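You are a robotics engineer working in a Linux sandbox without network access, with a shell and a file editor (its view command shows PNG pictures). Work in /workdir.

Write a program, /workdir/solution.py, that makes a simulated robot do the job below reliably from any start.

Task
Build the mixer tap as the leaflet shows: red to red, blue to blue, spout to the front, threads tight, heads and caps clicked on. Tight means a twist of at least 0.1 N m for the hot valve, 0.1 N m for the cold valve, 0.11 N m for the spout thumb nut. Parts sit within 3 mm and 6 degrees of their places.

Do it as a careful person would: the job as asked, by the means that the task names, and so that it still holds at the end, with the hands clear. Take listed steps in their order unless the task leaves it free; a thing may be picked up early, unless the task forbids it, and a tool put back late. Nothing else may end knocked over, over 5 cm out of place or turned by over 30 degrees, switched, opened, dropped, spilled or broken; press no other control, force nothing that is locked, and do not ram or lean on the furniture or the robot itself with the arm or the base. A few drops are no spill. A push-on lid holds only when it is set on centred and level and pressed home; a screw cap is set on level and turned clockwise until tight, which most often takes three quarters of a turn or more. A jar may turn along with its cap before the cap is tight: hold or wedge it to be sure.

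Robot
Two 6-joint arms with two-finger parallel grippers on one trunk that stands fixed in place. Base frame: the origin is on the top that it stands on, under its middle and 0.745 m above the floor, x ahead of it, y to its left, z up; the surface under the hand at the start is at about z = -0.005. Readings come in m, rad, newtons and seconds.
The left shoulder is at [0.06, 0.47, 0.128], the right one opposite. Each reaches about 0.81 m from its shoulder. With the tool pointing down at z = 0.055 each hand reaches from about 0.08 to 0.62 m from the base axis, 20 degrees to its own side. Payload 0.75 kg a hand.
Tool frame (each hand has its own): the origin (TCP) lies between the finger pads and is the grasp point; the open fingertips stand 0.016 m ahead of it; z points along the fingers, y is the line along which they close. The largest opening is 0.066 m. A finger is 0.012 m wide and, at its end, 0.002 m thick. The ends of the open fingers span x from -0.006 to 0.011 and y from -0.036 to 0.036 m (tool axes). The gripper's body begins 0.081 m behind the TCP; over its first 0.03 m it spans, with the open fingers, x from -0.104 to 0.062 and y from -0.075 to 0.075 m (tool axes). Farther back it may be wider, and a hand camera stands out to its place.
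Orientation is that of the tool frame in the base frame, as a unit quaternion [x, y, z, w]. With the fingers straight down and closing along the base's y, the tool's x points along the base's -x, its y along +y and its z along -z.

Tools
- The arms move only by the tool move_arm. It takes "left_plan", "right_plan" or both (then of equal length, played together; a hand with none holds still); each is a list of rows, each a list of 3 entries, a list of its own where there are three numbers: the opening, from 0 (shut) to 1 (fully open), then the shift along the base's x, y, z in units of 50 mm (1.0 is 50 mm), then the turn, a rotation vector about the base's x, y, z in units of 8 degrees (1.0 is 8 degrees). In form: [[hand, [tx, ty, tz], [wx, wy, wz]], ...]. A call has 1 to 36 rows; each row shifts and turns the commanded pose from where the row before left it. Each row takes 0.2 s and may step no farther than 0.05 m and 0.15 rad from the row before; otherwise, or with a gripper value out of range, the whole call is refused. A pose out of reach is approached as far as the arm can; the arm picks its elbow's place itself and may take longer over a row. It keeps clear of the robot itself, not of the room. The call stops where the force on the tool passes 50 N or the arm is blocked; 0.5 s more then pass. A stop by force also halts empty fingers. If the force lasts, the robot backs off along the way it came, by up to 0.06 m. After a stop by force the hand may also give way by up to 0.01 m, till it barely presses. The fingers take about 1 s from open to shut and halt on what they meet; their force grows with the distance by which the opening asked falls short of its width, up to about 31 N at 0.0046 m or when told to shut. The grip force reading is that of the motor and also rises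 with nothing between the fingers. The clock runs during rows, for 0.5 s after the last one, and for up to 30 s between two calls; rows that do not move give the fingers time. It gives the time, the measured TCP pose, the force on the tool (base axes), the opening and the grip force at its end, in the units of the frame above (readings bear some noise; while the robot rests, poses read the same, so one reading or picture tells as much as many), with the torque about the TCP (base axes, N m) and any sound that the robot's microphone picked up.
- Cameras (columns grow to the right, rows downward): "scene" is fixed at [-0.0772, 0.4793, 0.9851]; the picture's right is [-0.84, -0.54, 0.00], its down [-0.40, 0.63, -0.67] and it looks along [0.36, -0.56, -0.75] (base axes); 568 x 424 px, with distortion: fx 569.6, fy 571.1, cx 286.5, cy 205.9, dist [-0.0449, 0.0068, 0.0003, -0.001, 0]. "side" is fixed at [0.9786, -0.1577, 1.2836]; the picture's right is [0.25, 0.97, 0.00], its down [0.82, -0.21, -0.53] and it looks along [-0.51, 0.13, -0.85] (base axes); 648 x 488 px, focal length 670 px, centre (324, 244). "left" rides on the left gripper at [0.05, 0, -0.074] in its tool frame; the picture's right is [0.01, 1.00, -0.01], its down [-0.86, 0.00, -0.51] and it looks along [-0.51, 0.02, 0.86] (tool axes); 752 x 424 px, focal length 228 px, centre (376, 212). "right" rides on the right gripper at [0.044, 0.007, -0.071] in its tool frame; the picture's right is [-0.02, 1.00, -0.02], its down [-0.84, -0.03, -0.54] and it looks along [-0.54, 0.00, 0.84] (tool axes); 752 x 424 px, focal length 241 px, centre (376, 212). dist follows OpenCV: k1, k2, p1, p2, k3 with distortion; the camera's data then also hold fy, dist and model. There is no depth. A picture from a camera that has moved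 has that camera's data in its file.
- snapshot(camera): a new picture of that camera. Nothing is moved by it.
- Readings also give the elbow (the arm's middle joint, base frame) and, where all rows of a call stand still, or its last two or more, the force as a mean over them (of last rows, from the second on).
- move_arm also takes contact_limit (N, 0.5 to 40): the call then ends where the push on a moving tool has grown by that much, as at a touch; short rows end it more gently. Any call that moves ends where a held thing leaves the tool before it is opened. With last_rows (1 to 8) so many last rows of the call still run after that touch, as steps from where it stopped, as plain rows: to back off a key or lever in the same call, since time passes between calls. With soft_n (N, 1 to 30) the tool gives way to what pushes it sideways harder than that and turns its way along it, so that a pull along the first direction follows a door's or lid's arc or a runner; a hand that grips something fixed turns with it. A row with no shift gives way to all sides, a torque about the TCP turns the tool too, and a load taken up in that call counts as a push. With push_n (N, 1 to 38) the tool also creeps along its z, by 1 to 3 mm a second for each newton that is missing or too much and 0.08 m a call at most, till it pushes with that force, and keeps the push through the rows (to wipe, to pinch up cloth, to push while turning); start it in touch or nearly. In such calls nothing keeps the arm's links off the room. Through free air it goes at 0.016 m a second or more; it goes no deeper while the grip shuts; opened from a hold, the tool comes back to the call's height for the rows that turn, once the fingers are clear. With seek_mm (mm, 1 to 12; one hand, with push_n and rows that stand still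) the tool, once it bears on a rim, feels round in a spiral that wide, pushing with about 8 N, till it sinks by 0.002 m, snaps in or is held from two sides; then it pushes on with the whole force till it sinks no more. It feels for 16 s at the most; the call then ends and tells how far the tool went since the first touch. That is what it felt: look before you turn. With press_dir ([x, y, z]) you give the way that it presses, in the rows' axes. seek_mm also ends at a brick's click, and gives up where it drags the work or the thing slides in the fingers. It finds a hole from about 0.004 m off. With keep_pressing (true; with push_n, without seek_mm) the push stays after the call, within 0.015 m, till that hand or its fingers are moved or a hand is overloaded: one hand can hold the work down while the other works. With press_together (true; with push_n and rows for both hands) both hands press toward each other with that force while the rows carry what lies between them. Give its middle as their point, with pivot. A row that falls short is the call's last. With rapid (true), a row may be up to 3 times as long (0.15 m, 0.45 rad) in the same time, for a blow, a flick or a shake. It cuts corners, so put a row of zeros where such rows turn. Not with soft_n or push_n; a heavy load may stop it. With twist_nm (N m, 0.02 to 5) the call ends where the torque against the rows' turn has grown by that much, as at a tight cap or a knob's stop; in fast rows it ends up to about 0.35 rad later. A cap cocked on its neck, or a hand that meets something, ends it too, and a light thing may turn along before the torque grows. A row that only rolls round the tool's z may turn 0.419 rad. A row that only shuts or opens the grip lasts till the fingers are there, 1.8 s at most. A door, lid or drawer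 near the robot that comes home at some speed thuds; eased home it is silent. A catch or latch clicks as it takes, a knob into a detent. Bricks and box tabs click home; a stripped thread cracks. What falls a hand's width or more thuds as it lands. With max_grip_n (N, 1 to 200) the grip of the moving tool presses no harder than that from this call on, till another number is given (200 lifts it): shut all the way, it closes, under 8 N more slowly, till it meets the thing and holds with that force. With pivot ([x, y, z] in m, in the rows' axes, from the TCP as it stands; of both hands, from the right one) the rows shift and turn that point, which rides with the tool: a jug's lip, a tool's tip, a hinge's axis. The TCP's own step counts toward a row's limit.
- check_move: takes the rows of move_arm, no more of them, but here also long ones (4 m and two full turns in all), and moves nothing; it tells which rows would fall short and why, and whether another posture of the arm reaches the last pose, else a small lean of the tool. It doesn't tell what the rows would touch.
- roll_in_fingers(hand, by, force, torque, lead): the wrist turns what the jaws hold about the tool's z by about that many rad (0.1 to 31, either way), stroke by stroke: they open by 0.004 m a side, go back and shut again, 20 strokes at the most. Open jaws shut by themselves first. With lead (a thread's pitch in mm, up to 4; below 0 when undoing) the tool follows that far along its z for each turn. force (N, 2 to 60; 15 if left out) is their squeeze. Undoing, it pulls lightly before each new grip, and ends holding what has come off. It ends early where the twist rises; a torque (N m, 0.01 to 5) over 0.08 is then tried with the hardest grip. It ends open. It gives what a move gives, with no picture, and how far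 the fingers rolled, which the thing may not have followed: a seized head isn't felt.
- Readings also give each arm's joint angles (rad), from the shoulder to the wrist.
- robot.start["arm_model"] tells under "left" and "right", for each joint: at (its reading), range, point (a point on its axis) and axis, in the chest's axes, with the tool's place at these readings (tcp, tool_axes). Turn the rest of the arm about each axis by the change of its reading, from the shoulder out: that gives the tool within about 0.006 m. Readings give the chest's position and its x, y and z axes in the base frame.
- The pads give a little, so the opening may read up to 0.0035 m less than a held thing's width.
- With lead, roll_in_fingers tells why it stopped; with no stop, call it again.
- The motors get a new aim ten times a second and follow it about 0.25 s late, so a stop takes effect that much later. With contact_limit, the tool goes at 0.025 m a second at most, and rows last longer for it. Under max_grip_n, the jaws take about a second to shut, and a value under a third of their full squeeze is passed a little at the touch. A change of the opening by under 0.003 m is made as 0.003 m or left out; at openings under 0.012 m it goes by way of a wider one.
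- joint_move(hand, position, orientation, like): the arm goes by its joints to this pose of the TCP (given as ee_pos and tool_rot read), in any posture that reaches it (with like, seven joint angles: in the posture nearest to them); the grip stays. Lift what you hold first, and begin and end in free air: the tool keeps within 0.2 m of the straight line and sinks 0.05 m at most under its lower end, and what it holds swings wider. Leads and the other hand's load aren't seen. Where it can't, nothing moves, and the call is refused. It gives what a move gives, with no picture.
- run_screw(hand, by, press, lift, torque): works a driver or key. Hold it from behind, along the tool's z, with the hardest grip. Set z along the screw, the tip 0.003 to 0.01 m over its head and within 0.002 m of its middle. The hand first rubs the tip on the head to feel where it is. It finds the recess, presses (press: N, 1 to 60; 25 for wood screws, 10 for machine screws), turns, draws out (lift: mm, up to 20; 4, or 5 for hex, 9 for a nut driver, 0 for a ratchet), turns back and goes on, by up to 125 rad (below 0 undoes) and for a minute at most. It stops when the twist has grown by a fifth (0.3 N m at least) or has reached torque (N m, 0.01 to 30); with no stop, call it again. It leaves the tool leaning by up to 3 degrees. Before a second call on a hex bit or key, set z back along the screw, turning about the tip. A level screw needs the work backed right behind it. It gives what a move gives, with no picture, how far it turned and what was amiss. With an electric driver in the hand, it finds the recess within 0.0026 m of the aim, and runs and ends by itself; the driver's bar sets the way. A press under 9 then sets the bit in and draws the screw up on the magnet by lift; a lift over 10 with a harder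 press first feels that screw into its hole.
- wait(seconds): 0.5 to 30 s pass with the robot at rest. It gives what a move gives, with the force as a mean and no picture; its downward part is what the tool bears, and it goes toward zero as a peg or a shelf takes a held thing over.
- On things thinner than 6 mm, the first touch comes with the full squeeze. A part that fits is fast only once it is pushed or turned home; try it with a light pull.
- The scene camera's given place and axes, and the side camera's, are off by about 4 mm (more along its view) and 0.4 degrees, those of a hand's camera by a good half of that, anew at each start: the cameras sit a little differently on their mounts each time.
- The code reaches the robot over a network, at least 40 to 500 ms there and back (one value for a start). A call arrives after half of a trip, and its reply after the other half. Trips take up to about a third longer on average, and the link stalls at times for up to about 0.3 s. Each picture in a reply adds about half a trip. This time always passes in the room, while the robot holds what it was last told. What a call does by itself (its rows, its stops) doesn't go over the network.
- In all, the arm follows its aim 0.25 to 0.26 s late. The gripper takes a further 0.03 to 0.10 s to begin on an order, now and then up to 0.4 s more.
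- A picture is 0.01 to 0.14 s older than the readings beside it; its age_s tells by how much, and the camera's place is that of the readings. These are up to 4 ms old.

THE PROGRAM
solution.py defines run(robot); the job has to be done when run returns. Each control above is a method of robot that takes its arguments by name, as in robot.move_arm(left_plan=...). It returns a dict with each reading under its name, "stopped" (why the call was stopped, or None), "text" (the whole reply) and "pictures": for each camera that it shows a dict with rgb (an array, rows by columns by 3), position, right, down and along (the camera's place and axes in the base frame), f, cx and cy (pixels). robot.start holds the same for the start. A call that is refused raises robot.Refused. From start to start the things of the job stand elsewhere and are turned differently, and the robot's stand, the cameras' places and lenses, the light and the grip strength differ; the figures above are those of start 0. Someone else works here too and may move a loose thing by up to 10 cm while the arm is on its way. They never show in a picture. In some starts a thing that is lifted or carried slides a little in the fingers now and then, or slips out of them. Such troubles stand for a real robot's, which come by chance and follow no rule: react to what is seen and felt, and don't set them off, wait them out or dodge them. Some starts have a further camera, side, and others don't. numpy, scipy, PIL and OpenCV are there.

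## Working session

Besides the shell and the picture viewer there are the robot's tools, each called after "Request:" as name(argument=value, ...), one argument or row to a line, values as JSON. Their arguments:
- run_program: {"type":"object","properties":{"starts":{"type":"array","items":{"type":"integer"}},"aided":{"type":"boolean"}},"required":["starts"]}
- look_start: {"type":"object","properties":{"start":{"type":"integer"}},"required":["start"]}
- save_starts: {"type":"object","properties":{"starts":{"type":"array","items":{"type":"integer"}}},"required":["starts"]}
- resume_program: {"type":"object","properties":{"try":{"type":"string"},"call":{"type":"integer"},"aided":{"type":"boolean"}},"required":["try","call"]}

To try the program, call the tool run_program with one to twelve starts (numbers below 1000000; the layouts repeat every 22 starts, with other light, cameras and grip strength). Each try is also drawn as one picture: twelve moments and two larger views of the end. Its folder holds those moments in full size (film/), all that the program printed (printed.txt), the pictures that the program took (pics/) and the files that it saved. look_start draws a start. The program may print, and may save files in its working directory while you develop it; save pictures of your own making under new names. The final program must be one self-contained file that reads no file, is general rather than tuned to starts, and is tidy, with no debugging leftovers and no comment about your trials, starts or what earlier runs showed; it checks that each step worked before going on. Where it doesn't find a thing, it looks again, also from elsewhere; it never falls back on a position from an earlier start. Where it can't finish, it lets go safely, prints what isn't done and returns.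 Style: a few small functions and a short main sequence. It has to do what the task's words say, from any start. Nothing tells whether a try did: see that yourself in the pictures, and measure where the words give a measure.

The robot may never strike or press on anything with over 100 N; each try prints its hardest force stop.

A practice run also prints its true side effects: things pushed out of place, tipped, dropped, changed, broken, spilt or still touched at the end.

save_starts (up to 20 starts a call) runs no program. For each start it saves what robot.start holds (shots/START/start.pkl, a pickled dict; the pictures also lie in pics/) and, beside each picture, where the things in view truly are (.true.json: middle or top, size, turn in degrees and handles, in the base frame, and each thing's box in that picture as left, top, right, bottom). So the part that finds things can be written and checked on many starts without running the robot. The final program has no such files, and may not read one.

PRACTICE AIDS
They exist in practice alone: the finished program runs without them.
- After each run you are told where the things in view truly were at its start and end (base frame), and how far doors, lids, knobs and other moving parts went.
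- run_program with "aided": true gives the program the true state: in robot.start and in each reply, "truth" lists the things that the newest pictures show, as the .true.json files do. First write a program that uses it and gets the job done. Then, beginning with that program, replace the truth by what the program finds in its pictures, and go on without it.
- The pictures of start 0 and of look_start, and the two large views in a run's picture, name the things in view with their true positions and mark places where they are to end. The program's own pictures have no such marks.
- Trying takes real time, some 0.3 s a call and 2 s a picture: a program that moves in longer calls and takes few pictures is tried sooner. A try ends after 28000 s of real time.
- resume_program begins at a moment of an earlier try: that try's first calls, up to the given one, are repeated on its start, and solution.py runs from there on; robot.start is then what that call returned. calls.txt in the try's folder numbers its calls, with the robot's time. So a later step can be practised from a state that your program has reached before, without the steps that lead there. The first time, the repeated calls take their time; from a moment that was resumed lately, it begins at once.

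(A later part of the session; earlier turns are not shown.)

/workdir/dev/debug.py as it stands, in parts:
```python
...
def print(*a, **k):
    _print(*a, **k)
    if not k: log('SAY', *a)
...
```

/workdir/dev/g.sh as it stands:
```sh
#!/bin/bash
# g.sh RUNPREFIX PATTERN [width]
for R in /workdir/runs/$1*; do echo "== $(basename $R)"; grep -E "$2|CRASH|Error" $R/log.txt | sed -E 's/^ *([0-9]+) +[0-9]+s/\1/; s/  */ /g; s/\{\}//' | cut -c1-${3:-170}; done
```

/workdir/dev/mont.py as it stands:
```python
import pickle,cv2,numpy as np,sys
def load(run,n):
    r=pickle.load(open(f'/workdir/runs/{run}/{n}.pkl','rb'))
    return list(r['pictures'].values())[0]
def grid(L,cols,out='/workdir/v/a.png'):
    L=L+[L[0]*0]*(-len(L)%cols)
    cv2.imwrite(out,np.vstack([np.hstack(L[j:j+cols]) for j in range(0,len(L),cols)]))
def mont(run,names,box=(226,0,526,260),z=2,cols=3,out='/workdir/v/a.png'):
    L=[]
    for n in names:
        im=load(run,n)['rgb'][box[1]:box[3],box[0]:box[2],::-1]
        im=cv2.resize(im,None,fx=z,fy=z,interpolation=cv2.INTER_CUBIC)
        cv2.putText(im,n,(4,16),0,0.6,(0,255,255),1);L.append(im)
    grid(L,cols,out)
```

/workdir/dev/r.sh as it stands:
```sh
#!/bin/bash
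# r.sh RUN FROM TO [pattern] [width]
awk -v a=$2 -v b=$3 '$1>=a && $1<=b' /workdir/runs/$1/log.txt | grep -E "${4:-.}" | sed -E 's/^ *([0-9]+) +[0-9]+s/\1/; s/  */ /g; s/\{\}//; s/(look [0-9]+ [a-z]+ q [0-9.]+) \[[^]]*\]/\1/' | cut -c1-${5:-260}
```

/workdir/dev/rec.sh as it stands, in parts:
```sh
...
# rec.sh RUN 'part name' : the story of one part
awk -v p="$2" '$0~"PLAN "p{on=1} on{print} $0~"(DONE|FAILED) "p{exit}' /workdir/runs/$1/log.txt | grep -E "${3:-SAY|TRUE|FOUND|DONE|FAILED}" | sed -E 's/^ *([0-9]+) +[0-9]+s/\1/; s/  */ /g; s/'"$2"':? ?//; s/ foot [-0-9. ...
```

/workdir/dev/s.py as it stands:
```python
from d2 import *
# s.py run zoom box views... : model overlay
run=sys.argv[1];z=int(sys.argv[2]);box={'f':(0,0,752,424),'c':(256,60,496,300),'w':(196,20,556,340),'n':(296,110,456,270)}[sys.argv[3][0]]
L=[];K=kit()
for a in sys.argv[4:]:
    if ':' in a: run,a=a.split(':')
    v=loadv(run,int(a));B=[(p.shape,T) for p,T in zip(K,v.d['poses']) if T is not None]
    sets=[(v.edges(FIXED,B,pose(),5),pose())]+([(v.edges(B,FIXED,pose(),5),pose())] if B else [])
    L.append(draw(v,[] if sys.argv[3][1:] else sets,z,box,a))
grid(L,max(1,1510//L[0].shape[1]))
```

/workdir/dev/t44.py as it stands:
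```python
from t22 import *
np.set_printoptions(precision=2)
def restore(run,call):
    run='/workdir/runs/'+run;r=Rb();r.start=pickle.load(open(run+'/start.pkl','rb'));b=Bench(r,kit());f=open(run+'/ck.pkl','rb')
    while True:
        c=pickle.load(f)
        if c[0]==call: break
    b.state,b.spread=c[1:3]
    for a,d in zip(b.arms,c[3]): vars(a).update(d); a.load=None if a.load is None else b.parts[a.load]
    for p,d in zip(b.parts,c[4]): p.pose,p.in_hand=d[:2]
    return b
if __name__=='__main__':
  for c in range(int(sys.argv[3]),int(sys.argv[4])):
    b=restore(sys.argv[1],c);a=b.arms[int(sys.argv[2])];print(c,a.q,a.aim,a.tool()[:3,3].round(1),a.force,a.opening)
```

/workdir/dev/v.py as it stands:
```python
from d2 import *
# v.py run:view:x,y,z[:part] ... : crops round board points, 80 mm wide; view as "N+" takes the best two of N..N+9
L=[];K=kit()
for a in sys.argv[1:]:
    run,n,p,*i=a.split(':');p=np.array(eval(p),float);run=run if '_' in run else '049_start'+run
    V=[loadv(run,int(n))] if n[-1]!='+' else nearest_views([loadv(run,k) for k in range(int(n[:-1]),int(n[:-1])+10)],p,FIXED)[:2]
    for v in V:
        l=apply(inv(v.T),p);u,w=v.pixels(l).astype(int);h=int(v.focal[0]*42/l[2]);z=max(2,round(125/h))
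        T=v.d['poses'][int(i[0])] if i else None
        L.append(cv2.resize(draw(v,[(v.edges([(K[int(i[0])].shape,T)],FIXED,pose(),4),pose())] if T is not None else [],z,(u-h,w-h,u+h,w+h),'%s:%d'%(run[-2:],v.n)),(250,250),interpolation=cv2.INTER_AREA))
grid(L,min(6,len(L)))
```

```bash
cd /workdir/dev; ./g.sh 050 "SAY|TRUE|FOUND|DONE|PLAN" 400 | sed -E 's/ foot [-0-9.]+//; s/ yaw .*//; s/(cost) [0-9. inf]* (left|right) hand \[[-0-9. ]+lean ([0-9]+)[^q]*q \[[^]]*\]/\2 \3/; s/(hot|cold|thumb) //; s/\.[0-9]//g' | grep -v "DONE" | cut -c1-110 | awk '{printf "%s | ", $0} /DROP|==/{print ""}' | sed 's/TRUE [a-z]* /T/g; s/PLAN [a-z]* /P/g; s/FOUND [a-z]* /FOUND/g; s/ lean 0 to [-0-9]*//g; s/\[ /[/g' | head -60
```

```text
== 050_start1 | 
63 SAY TEST DROP cap | 
63 T[-174 -32 -4] tilt 0 | 103 FOUND[-174 -33 -12] | 103 T[-174 -32 -4] tilt 0 | 176 SAY TEST DROP head | 
176 T[-161 -120 4] tilt 180 | 229 FOUND[-160 -122 22 lean 178 to -44] | 229 T[-161 -120 4] tilt 180 | 229 P[-160 -122 22 lean 178 to -44] left 140 to [105 260 22 lean 88 to 180] 75s | 236 T[-166 -198 4] tilt 180 | 236 SAY head: it is not where it should be | 292 FOUND[-165 -199 21 lean 179 to 97] | 292 T[-166 -198 4] tilt 180 | 292 P[-165 -199 21 lean 179 to 97] right 140 to [90 245 22 lean 88 to 90] 76s | 334 T[85 266 23] tilt 90 | 334 P[83 247 24 lean 90 to 90] left 50 to [90 260 0] 10s | 378 T[90 253 16. ] tilt 0 | 440 SAY TEST DROP nut | 
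440 T[-159 -127 -2] tilt 180 | 494 FOUND[-158 -128 -10] | 494 T[-159 -127 -2] tilt 180 | 501 SAY test: it is not where it should be | 529 SAY TEST DROP shroud | 
529 T[4 229 11] tilt 180 | 585 FOUND[3 230 0] | 585 T[4 229 11] tilt 180 | 641 SAY TEST DROP cap | 
641 T[-184 -10 -0] tilt 90 | 683 T[-184 -10 -0] tilt 90 | 683 SAY cap: it is nowhere to be seen | 730 FOUND[-182 -21 -1 lean 88 to 105] | 730 T[-184 -10 -0] tilt 90 | 730 P[-182 -21 -1 lean 88 to 105] right 120 to [131 -400 -1 lean 88 to 180] 47s | 739 T[-184 -10 -0] tilt 90 | 739 SAY cap: something is in the hand's way | 746 P[-182 -24 -1 lean 88 to 102] right 120 to [131 -400 -1 lean 88 to 180] 45s | 751 T[-184 -10 -0] tilt 90 | 751 SAY cap: stopped in row 3 (right hand): the arm was blocked (arm near the robot's body); the commanded pos | 758 P[-182 -23 -0 lean 88 to 102] right 120 to [131 -400 -1 lean 88 to 180] 44s | 808 T[-35 -380 -0] tilt 90 | 813 SAY test: it is not where it should be | == 050_start15 | 
63 SAY TEST DROP cap | 
63 T[-218. 138 -4] tilt 180 | 117 FOUND[-218 139 -14] | 117 T[-218. 138 -4] tilt 180 | 178 SAY TEST DROP head | 
178 T[-205 146 3] tilt 0 | 237 FOUND[-221 156 15 lean 104 to -30] | 237 T[-205 146 3] tilt 0 | 237 P[-221 156 15 lean 104 to -30] left 100 to [0 90 127] 11s | 244 T[-205 146 3] tilt 0 | 244 SAY head: it is not where it should be | 303 FOUND[-205 146 -13] | 303 T[-205 146 3] tilt 0 | 357 SAY TEST DROP nut | 
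357 T[-184. 126 -2] tilt 0 | 417 FOUND[-184 126 -10] | 417 T[-184. 126 -2] tilt 0 | 477 SAY TEST DROP shroud | 
534 FOUND[-176 171 -11] | 537 SAY test: it is not where it should be | 565 SAY TEST DROP cap | 
622 FOUND[-237 150 7 lean 178 to 91] | 622 P[-237 150 7 lean 178 to 91] left 130 to [127 352 -1 lean 88 to 135] 64s | 670 P[122 351 -1 lean 87 to 137] left 40 to [-190 120 -12] 13s | 777 SAY TEST DROP spout | 
820 FOUND[-166 106 5 lean 89 to -148] | 820 SAY spout: no hand can get at it | 862 FOUND[-166 107 7 lean 89 to -148] | 862 SAY spout: no hand can get at it | 908 FOUND[-165 108 9 lean 89 to -147] | == 050_start4 | 
58 SAY TEST DROP cap | 
58 T[-170 71 -3] tilt 0 | 107 FOUND[-171 71 -12] | 107 T[-170 71 -3] tilt 0 | 160 SAY TEST DROP head | 
160 T[-159 147 4] tilt 180 | 211 FOUND[-159 146 22 lean 178 to 93] | 211 T[-159 147 4] tilt 180 | 211 P[-159 146 22 lean 178 to 93] left 150 to [-190 85 10 lean 88 to -90] 96s | 251 T[-173 61 12] tilt 90 | 251 SAY head: it is not where it should be | 306 FOUND[-174 77 12 lean 88 to -90] | 306 T[-173 61 12] tilt 90 | 306 P[-174 77 12 lean 88 to -90] right 50 to [-190 70 -12] 19s | 354 T[-187 101 4] tilt 0 | 418 SAY TEST DROP nut | 
418 T[-176 63 -2] tilt 0 | 471 FOUND[-177 63 -11] | 471 T[-176 63 -2] tilt 0 | 524 SAY TEST DROP shroud | 
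524 T[-20 173 11] tilt 0 | 574 FOUND[-20 172 0] | 574 T[-20 173 11] tilt 0 | 624 SAY TEST DROP cap | 
624 T[-165 96 -3] tilt 180 | 672 FOUND[-167 95 -14] | 672 T[-165 96 -3] tilt 180 | 729 SAY TEST DROP spout | 
729 T[-223 111 8] tilt 13 | 767 FOUND[-4 3 93 lean 46 to 92] | 767 T[-223 111 8] tilt 13 | 767 P[-4 3 93 lean 46 to 92] cost 88 93 220 96 206 93 91 88 85 95 80 89 80 87 80 121 116 118 97 138  | 771 T[-223 111 8] tilt 13 | 771 SAY spout: it is not where it should be | 828 FOUND[-158 76 -5 lean 13 to 150] | 828 T[-223 111 8] tilt 13 | 841 SAY test: the fingers missed it | == 050_start9 | 
43 SAY test: it is not where it should be | 69 SAY TEST DROP head | 
69 T[-201 14 4] tilt 0 | 120 FOUND[-202 12 -13] | 120 T[-201 14 4] tilt 0 | 179 SAY TEST DROP nut | 
179 T[-201 90 -2] tilt 0 | 230 FOUND[-202 89 -11] | 230 T[-201 90 -2] tilt 0 | 280 SAY TEST DROP shroud | 
334 FOUND[-189 -6 6 lean 178 to -1] | 334 P[-189 -6 6 lean 178 to -1] left 150 to [-220 62 9 lean 88 to -90] 93s | 343 SAY shroud: something is in the hand's way | 350 SAY shroud: no hand can get at it | 407 FOUND[-189 -5 -11] | 411 SAY test: it is not where it should be | 439 SAY TEST DROP cap | 
487 FOUND[-238 39 -13] | 546 SAY TEST DROP spout | 
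593 FOUND[-189 92 5 lean 91 to -148] | 593 P[-189 92 5 lean 91 to -148] cost 38 41 1 39 1 39 1 41 44 39 1 50 39 1 60 260 186 39 4 39 1 38 1 | 605 SAY spout: the fingers missed it | 612 P[-189 92 5 lean 90 to -148] right 42  | 627 SAY spout: the fingers missed it | 634 P[-189 93 6 lean 89 to -148] left 42 to [14 362 -3 lean | 650 T[-156 31 8] tilt 90 | 650 SAY spout: the fingers missed it | 657 P[-189 93 5 lean 90 to -147] right 42 to [14 | 677 T[-156 31 8] tilt 90 | 677 SAY spout: the fingers missed it | 
```

```bash
cd /workdir/dev && ./r.sh 050_start1 229 240 . 260 | cut -c1-100,180-260 | head -20; cat t63.py; python t63.py 050_start1 0 229 237; sed -n '230,237p' ../runs/050_start1/calls.txt | cut -c1-200; for a in "15 117" "4 672" "1 494" "1 585" "9 334" "9 407" "15 237" "4 767" "9 593" "1 103" "4 471" "15 534"; do set -- $a; echo -n "$1:$2 "; awk -v c=$2 '$1<=c && $3=="look"{n=$4} END{print n}' ../runs/050_start$1/log.txt; done | tr '\n' ';'
```

```text
229 look 45 right q 0.73 tool [-161.2 -121.8 82.5]
229 IDENT hot head 1 86 0.70 [-160.4 -122.0 22.0 lean 178.8 to -44] 8s
229 FOUND hot head [-160.4 -122.0 22.0 lean 178.8 to -44]
229 TRUE hot head [-161.2 -120.7 4.2] foot -11.6 tilt 180 yaw 167
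229 PLAN hot head [-160.4 -122.0 22.0 lean 178.8 to -44] cost inf inf 5.2 5.0 4.9 4.2 4.8 5.2 4.8 3. 5.1 4.3 inf 8.0 4.6 3.1 5.0 2.6 5.2 2.3 5.2 2.1 5.2 2.3 5.6 2.6 4.9 3.1 left han
236 look 46 left q 0.82 tool [-147.9 -111.9 46.2]
236 sight [-160.4 -122.0 22.0 lean 178.8 to -44] -> none q 0.22 hot head
236 TRUE hot head [-166.8 -198.5 4.2] foot -11.6 tilt 180 yaw 167
236 SAY hot head: it is not where it should be
239 grip 66.0  -> 66.0 0.1 tool [-147.6 -111.6 45.3] scale 1.013
from t44 import *
run=sys.argv[1];arm=int(sys.argv[2])
for c in range(int(sys.argv[3]),int(sys.argv[4])):
    b=restore(run,c);a=b.arms[arm]
    s=''
    if a.load:
        P=apply(a.tool()@a.load.in_hand,skin(a.load.shape));s='low %s clear %.1f'%(P[P[:,2].argmin()].round(0),a.clearance([a.tool()],b.obstacles(a.load)))
        if a.load.shape.tubes: s+=' end %s'%P[-1].round(0)
    print(c,a.q,a.aim,a.tool()[:3,3].round(1),'lean %.0f'%(180-lean(a.tool())/DEG),a.force,a.opening,s)
229 [ 0.   -0.33  1.6  -0.    1.87  0.01] [ 0.01 -0.34  1.6  -0.    1.87 -0.  ] [119.7 495.9 297.8] lean 3 [3.  0.4 4.8] 66.0 
230 [ 0.   -0.33  1.6  -0.    1.87  0.01] [ 0.01 -0.34  1.6  -0.    1.87 -0.  ] [119.7 495.9 297.8] lean 3 [3.  0.4 4.8] 66.0 
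231 [ 0.   -0.33  1.6  -0.    1.87  0.01] [ 0.01 -0.34  1.6  -0.    1.87 -0.  ] [119.7 495.9 297.8] lean 3 [3.  0.4 4.8] 66.0 
232 [ 0.   -0.33  1.6  -0.    1.87  0.01] [ 0.01 -0.34  1.6  -0.    1.87 -0.  ] [119.7 495.9 297.8] lean 3 [3.  0.4 4.8] 66.0 
233 [-0.7   0.23  1.2  -0.31  1.57  0.64] [-0.7   0.23  1.18 -0.31  1.56  0.65] [170.4 163.2 235.4] lean 20 [-7.9  6.3 -5.2] 66.0 
234 [-1.4   0.81  0.8  -0.62  1.26  1.29] [-1.4   0.8   0.78 -0.63  1.26  1.29] [-149.6 -110.9  106.7] lean 39 [-3.4 16.1 -1.1] 66.0 
235 [-1.4   0.86  0.92 -0.66  1.13  1.4 ] [-1.39  0.85  0.92 -0.67  1.12  1.41] [-148.8 -113.    44.9] lean 39 [ 0.2 -4.3  2.9] 66.0 
236 [-1.4   0.86  0.91 -0.66  1.13  1.4 ] [-1.39  0.85  0.92 -0.67  1.12  1.41] [-147.9 -111.9   46.2] lean 39 [ 0.2 -4.3  2.9] 66.0 
230 394.9 s joint_move
231 396.7 s joint_move
232 398.0 s move_arm
233 399.9 s joint_move
234 401.6 s joint_move
235 403.3 s move_arm
236 403.4 s snapshot
237 405.2 s joint_move
15:117 26;4:672 139;1:494 93;1:585 111;9:334 72;9:407 88;15:237 48;4:767 158;9:593 127;1:103 23;4:471 95;15:534 107;
```

```bash
cd /workdir/dev && cat > t78.py <<'E'
# board pose over time
from d2 import *
np.set_printoptions(precision=0)
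for run in sorted(glob.glob('/workdir/runs/'+sys.argv[1]+'*')):
    last=None;o=[]
    for f in sorted(glob.glob(run+'/v*.pkl'))[9:]:
        s=pickle.load(open(f,'rb'))['state'];s=np.r_[s[:2],s[3]*300]
        if last is None: last=s
        if norm(s-last)>8: o.append('%s:%s'%(f[-7:-4],s-last));last=s
    print(run[-11:],*o)
E
python t78.py 050; python t63.py 050_start1 1 731 752 | cut -c1-40,76-160; python v.py 050_start15:24:-218,138,-4 050_start15:25:-218,138,-4 050_start15:26:-218,138,-4 050_start1:21:-174,-32,-4 050_start1:22:-174,-32,-4 050_start1:23:-174,-32,-4 050_start1:91:-159,-127,-2 050_start1:92:-159,-127,-2 050_start1:93:-159,-127,-2 050_start4:93:-176,63,-2 050_start4:94:-176,63,-2 050_start4:95:-176,63,-2 050_start1:109:4,229,11 050_start1:110:4,229,11 050_start1:111:4,229,11 050_start9:70:-189,-6,0 050_start9:71:-189,-6,0 050_start9:72:-189,-6,0
```

```text
/050_start1 150:[  6. -83.  68.]
050_start15
/050_start4 072:[ 2. 23. -1.] 074:[ -1. -22.   2.]
/050_start9
731 [ 0.83 -0.07  1.78  0.28  1.35 -1.49.48] [  58.8 -136.   172.6] lean 11 [ 1.1 -0.7  2.9] 65.8 
732 [ 1.02 -0.07  1.89  0.45  1.15 -0.24.23] [-15.7 -76.4 148.1] lean 20 [ 2.1 -1.1  3.5] 65.8 
733 [ 1.2  -0.07  2.01  0.62  0.95  1.02.03] [-96.4 -39.7 126.2] lean 29 [ 1.  -0.4  2.2] 65.8 
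734 [ 1.39 -0.06  2.13  0.78  0.75  2.28.28] [-171.9  -26.   106.6] lean 35 [1.  1.9 2.3] 65.8 
735 [1.39 0.07 2.22 0.98 0.59 2.04] [1.3  -27.    43.2] lean 35 [0.1 0.7 3.6] 65.8 
736 [1.39 0.07 2.22 0.98 0.6  2.04] [1.3  -25.1   45.1] lean 35 [0.1 0.7 3.6] 65.8 
737 [1.41 0.15 2.2  1.03 0.55 2.  ] [1.4  -14.9   23.7] lean 35 [-0.4 -5.5  0.3] 32.800000000000004 
738 [1.41 0.15 2.2  1.03 0.55 2.  ] [1.4  -15.    23.4] lean 35 [-0.4 -5.5  0.3] 32.800000000000004 
739 [1.41 0.15 2.2  1.03 0.55 2.  ] [1.4  -14.5   22.9] lean 34 [ 0.7 -4.8  1.6] 32.800000000000004 
740 [1.41 0.15 2.2  1.04 0.54 2.  ] [1.4  -13.4   23.4] lean 35 [ 0.4 -2.5  0.3] 32.800000000000004 
741 [1.42 0.15 2.19 1.04 0.54 2.  ] [1.4  -12.9   23.8] lean 35 [ 0.5 -4.7  0.2] 32.800000000000004 
742 [1.42 0.15 2.19 1.04 0.54 2.  ] [1.4  -12.2   24.3] lean 35 [ 0.  -5.6  1.1] 48.800000000000004 
743 [1.4  0.05 2.17 0.9  0.63 2.15] [1.3  -18.1   62. ] lean 35 [-0.3  0.1 -5.2] 48.800000000000004 
744 [1.4  0.05 2.17 0.9  0.62 2.15] [1.4  -16.9   62. ] lean 35 [ 0.7 -3.7 -1.5] 48.800000000000004 
745 [1.4  0.05 2.17 0.9  0.62 2.15] [1.4  -16.4   62.5] lean 35 [ 0.2 -5.8 -2.9] 65.8 
746 [1.4  0.05 2.17 0.9  0.62 2.14] [1.4  -17.1   61.7] lean 35 [ 0.2 -5.8 -2.9] 65.8 
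747 [1.41 0.   2.14 0.83 0.67 2.24] [ 1.-176.3  -15.2   84. ] lean 35 [-0.3  0.1 -5. ] 65.8 
748 [ 1.41 -0.03  2.18  0.83  0.65  2.27.28] [-176.6  -26.5   82.9] lean 35 [ 1.2  7.4 -1.5] 65.8 
749 [1.4  0.05 2.25 0.99 0.55 2.1 ] [1.4  -28.    43.6] lean 35 [-0.1  0.1  3.4] 65.8 
750 [1.4  0.05 2.25 0.99 0.55 2.1 ] [1.4  -28.5   42.7] lean 35 [-0.1  0.1  3.4] 65.8 
751 [1.41 0.1  2.24 1.04 0.52 2.04] [1.4  -22.6   29.3] lean 35 [-0.2  6.4 -4. ] 32.800000000000004 
```

View /workdir/v/a.png

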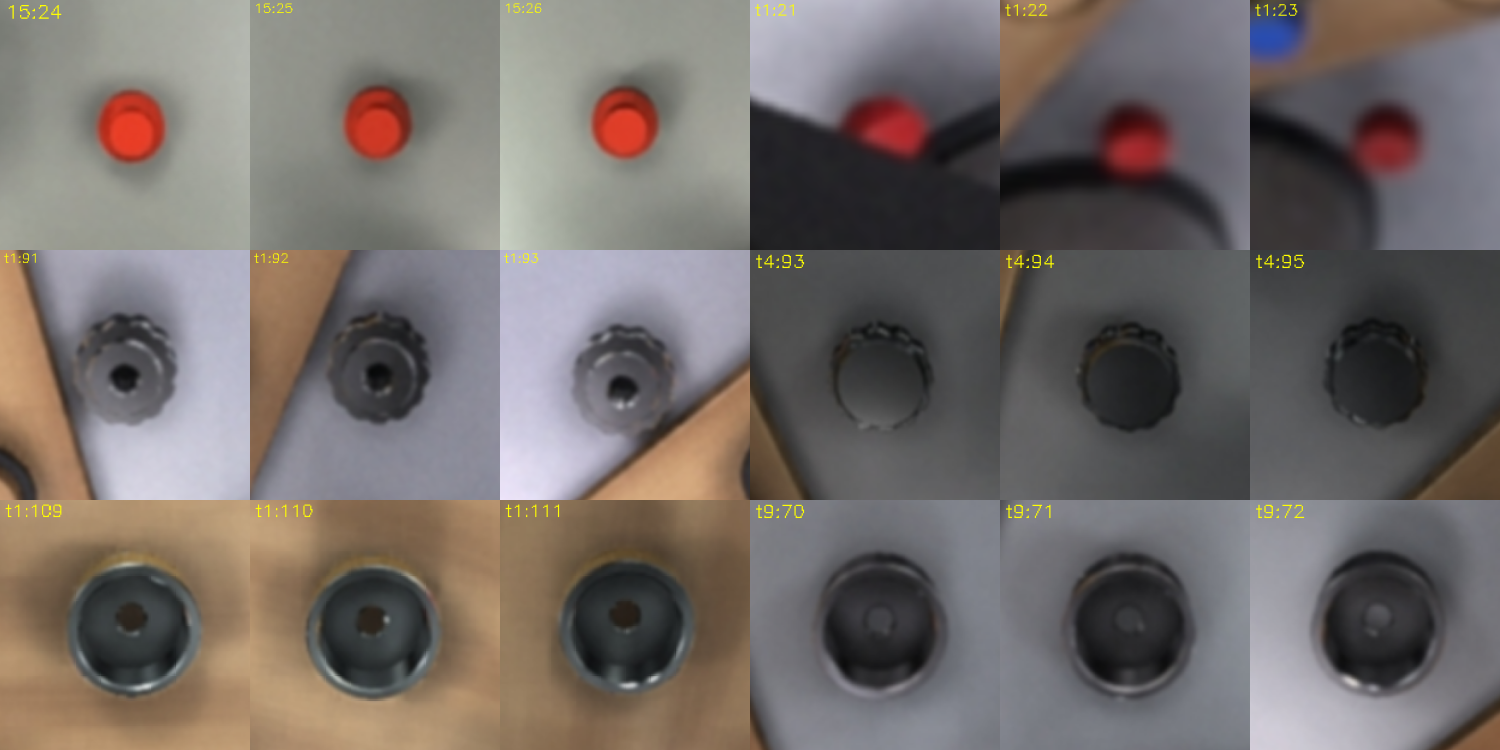

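```bash
cd /workdir/dev && grep -nE "look (14[5-9]|15[01]) " ../runs/050_start1/log.txt | cut -c1-130; awk '$1>=683 && $1<=712' ../runs/050_start1/log.txt | grep -v look | cut -c1-150 | tail -4;  python t63.py 050_start1 0 686 708 | sed -E 's/\] \[[^]]*\] \[/] [/' | awk 'NR%1==0' | cut -c1-130
```

```text
332: 758  1253s   look 145 right q 0.51 [-0.2 0.4 0.5 | -0.0 0.1 -0.0] tool [-171.2  -32.2   67.2]
335: 764  1292s   look 146 right q 0.59 [-0.4 0.6 -0.1 | 0.0 0.1 -0.0] tool [-188.4  -32.    44. ]
337: 766  1294s   look 147 right q 0.42 [0.1 -1.3 0.9 | -0.2 0.1 0.2] tool [-189.8  -14.7   16.7]
342: 777  1307s   look 148 right q 0.49 [0.8 -0.4 0.6 | -0.1 -0.1 0.3] tool [-182.7  -13.3    0.1]
345: 782  1318s   look 149 right q 0.39 [-50.1 65.3 13.7 | -0.9 1.9 -12.4] tool [ 120.2 -398.8   28.6]
348: 787  1324s   look 150 right q 0.54 [-45.3 86.7 16.7 | -0.9 2.0 -12.8] tool [  43.6 -336.4   -1.4]
353: 808  1350s   look 151 right q 0.36 [2.1 8.4 1.4 | 0.1 0.0 0.2] tool [ 109.5 -384.9   30.1]
 683  1089s IDENT cold cap 1 86 0.00 none 2s
 683  1089s TRUE cold cap [-184.9  -10.3   -0.8] foot -8.2 tilt 90 yaw 101
 683  1089s SAY cold cap: it is nowhere to be seen
 686  1104s   grip 66.0 {} -> 65.8 0.0 tool [ 119.7 -212.3  199.1] scale 1.014
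686 [ 0.   -0.34  1.59 -0.    1.87  0.  ] [119.  494.7 300.7] lean 2 [ 3.8 -1.1  2.9] 66.0 
687 [ 0.   -0.34  1.59 -0.    1.87  0.  ] [119.  494.7 300.7] lean 2 [ 3.8 -1.1  2.9] 66.0 
688 [ 0.   -0.34  1.59 -0.    1.87  0.  ] [119.  494.7 300.7] lean 2 [ 3.8 -1.1  2.9] 66.0 
689 [ 0.   -0.34  1.59 -0.    1.87  0.  ] [119.  494.7 300.7] lean 2 [ 3.8 -1.1  2.9] 66.0 
690 [ 0.   -0.34  1.59 -0.    1.87  0.  ] [119.  494.7 300.7] lean 2 [ 3.8 -1.1  2.9] 66.0 
691 [-0.66 -0.15  1.57  0.01  1.7   0.04] [118.3 309.7 256.4] lean 1 [-5.2  4.2 -5.1] 66.0 
692 [-1.33  0.05  1.53  0.03  1.53  0.07] [-35.9 142.8 200.1] lean 0 [-2.4  7.8 -3.9] 66.0 
693 [-1.34  0.06  1.53  0.03  1.53  0.08] [-35.9 140.6 198. ] lean 0 [-1.7  7.8 -3.3] 66.0 
694 [-1.33  0.06  1.53  0.03  1.53  0.08] [-36.1 141.2 197.4] lean 1 [-1.7  7.8 -3.3] 66.0 
695 [-1.47 -0.03  1.63  0.03  1.51 -0.9 ] [-89.1 159.3 199.8] lean 0 [ 1.5 -8.6  3. ] 66.0 
696 [-1.61 -0.13  1.73  0.02  1.5  -1.88] [-137.9  186.3  201.4] lean 0 [ 1.1 -7.4  1.8] 66.0 
697 [-1.62 -0.14  1.74  0.02  1.5  -1.89] [-139.   188.5  202.5] lean 0 [ 1.2 -8.   2.5] 66.0 
698 [-1.62 -0.14  1.74  0.02  1.5  -1.89] [-139.   188.4  201.9] lean 1 [ 1.2 -8.   2.5] 66.0 
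699 [-1.51 -0.31  1.89  0.03  1.52 -1.08] [-107.4  238.   207. ] lean 1 [-1.  -5.8  2.2] 66.0 
700 [-1.4  -0.48  2.04  0.03  1.54 -0.26] [-84.1 292.2 202.2] lean 0 [-1.5 -5.6  2.6] 66.0 
701 [-1.39 -0.49  2.05  0.03  1.53 -0.25] [-83.6 294.9 202.1] lean 1 [-0.6 -5.1  3.6] 66.0 
702 [-1.39 -0.49  2.05  0.03  1.53 -0.25] [-83.8 295.6 201.9] lean 0 [-0.6 -5.1  3.6] 66.0 
703 [-1.11 -0.43  2.    0.03  1.52  0.45] [-18.4 297.2 201.4] lean 0 [-2.   3.9 -3.7] 66.0 
704 [-0.82 -0.35  1.95  0.03  1.51  1.16] [ 51.1 317.8 199.6] lean 0 [-4.2  3.2 -4.1] 66.0 
705 [-0.82 -0.34  1.94  0.03  1.5   1.17] [ 53.3 315.6 199.4] lean 0 [-5.   2.2 -3.5] 66.0 
706 [-0.82 -0.34  1.94  0.03  1.5   1.17] [ 53.8 315.2 198.7] lean 0 [-5.   2.2 -3.5] 66.0 
707 [-0.87  0.03  1.54  0.03  1.52  2.44] [115.7 220.6 199.9] lean 0 [-4.7  6.3 -4.2] 66.0 
```

```bash
cd /workdir/dev && python t63.py 050_start1 1 773 783 | cut -c1-190; sed -n '776,782p' ../runs/050_start1/calls.txt | tr '\n' ';'; python s.py 050_start1 1 fx 147 148
```

```text
773 [ 1.75  0.19  2.28 -0.93  0.27 -2.3 ] [ 1.76  0.18  2.26 -0.93  0.27 -2.29] [-183.   -13.    -5.8] lean 33 [ 1.8 -5.1  2.9] 32.800000000000004 
774 [ 1.75  0.19  2.28 -0.93  0.27 -2.3 ] [ 1.76  0.17  2.27 -0.93  0.26 -2.3 ] [-182.8  -13.5   -6.1] lean 33 [ 0.4 -1.  -2.2] 32.800000000000004 
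775 [ 1.75  0.19  2.28 -0.94  0.27 -2.3 ] [ 1.76  0.17  2.27 -0.93  0.26 -2.3 ] [-182.6  -13.1   -5.8] lean 33 [-0.4  1.  -0.6] 20.8 low [-182.  -18.  -10.] clear -6.8
776 [ 1.75  0.17  2.27 -0.87  0.28 -2.37] [ 1.75  0.04  2.22 -0.55  0.37 -2.71] [-182.6  -13.     0.1] lean 33 [ 1.3  1.4 -4.2] 20.8 low [-182.  -18.   -5.] clear -8.4
777 [ 1.75  0.17  2.27 -0.87  0.27 -2.37] [ 1.75  0.04  2.22 -0.55  0.37 -2.71] [-182.7  -13.3    0.1] lean 33 [ 1.3  1.4 -4.2] 20.8 low [-182.  -18.   -6.] clear -8.4
778 [ 1.76  0.17  2.27 -0.87  0.28 -2.34] [ 1.75 -0.17  2.   -0.21  0.76 -2.96] [-183.8  -13.4   -0.7] lean 33 [ 1.7  0.7 -4.8] 20.8 low [-184.  -18.   -6.] clear -7.6
779 [ 0.9   0.14  2.   -0.36  1.06 -1.17] [ 0.9   0.11  1.98 -0.36  1.06 -1.17] [ 130.8 -195.    53.8] lean 23 [ 0.  -0.2 -3.9] 20.8 low [ 133. -200.   48.] clear 16.1
780 [ 0.05  0.1   1.72  0.14  1.85 -0.  ] [0.05 0.07 1.7  0.14 1.85 0.01] [ 120.2 -399.7  155.2] lean 29 [ 0.2 -0.1 -4.3] 20.8 low [ 124. -402.  150.] clear 144.1
781 [0.05 0.27 1.94 0.14 1.44 0.  ] [0.04 0.26 1.94 0.14 1.43 0.  ] [ 120.4 -398.5   28.7] lean 29 [1.1 0.  3.1] 20.8 low [ 125. -401.   23.] clear 29.9
782 [0.05 0.27 1.94 0.14 1.44 0.  ] [0.04 0.26 1.94 0.14 1.43 0.  ] [ 120.2 -398.8   28.6] lean 29 [1.1 0.  3.1] 20.8 low [ 125. -401.   24.] clear 29.9
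776 1307.4 s move_arm;777 1307.6 s snapshot;778 1311.3 s move_arm;779 1313.3 s joint_move;780 1315.3 s joint_move;781 1317.8 s move_arm;782 1317.9 s snapshot;
```

View /workdir/v/a.png

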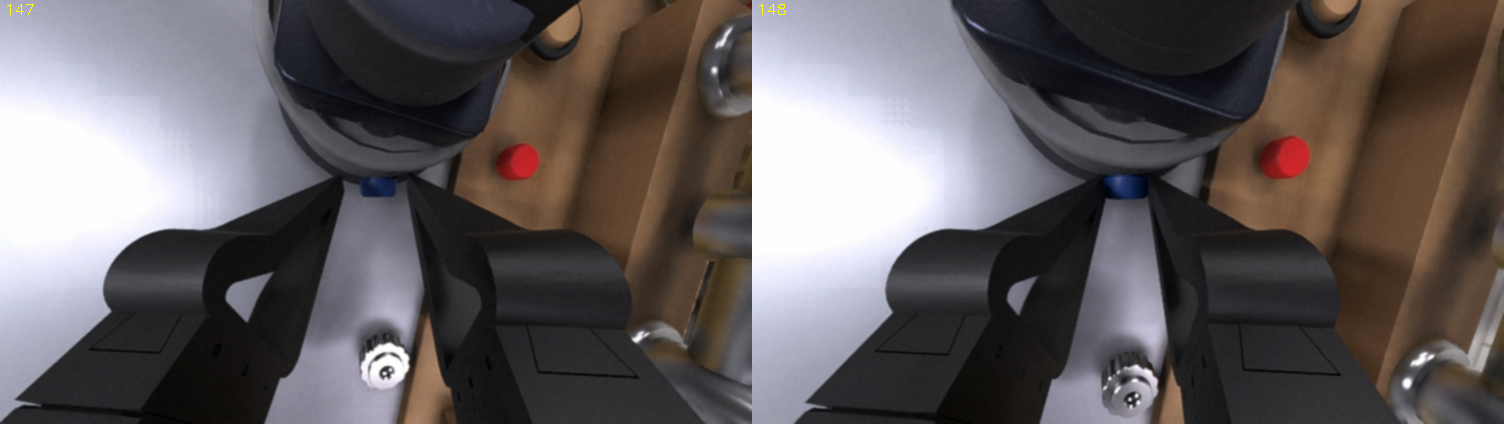

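```bash
cd /workdir/dev && awk '$1>=593' ../runs/050_start9/log.txt | grep -E "grip 0|creep|sight" | cut -c1-170 | head -9; awk '$1>=593 && $1<=650 && $3=="look"{printf "%s ", $4}' ../runs/050_start9/log.txt; python s.py 050_start9 1 f 129 132
```

```text
 597  1071s   sight [-189.4 92.5 5.5 lean 91.4 to -148] -> [-189.3 92.3 5.6 lean 90.3 to -148] q 0.53 spout
 599  1074s   sight [-189.3 92.3 5.6 lean 90.3 to -148] -> [-189.3 92.2 5.8 lean 90.1 to -148] q 0.51 spout
 603  1081s   creep -6.6 -0.7 6.3 | -4.4 0.7 4.0 | -2.3 -0.3 2.9 | -0.1 -0.1 -0.7
 605  1083s   grip 0.0 {'max_grip_n': 200} -> 0.0 25.5 tool [-175.9   27.5   10.9] scale 0.947
 612  1091s   sight [-189.3 92.2 5.8 lean 90.1 to -148] -> [-189.0 92.9 5.6 lean 90.0 to -148] q 0.53 spout
 618  1117s   sight [-189.0 92.9 5.6 lean 90.0 to -148] -> [-189.5 93.7 5.7 lean 89.6 to -147] q 0.48 spout
 620  1120s   sight [-189.5 93.7 5.7 lean 89.6 to -147] -> [-189.3 93.6 5.8 lean 89.7 to -147] q 0.46 spout
 625  1128s   creep -5.5 -2.3 5.1 | -4.5 -0.3 3.9 | -1.6 0.9 3.4 | -1.1 0.3 1.4 | 0.7 0.3 0.2
 627  1131s   grip 0.0 {'max_grip_n': 200} -> 0.0 26.4 tool [-178.3   31.5   10.5] scale 0.947
127 128 129 130 131 132 133 134 135 
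```

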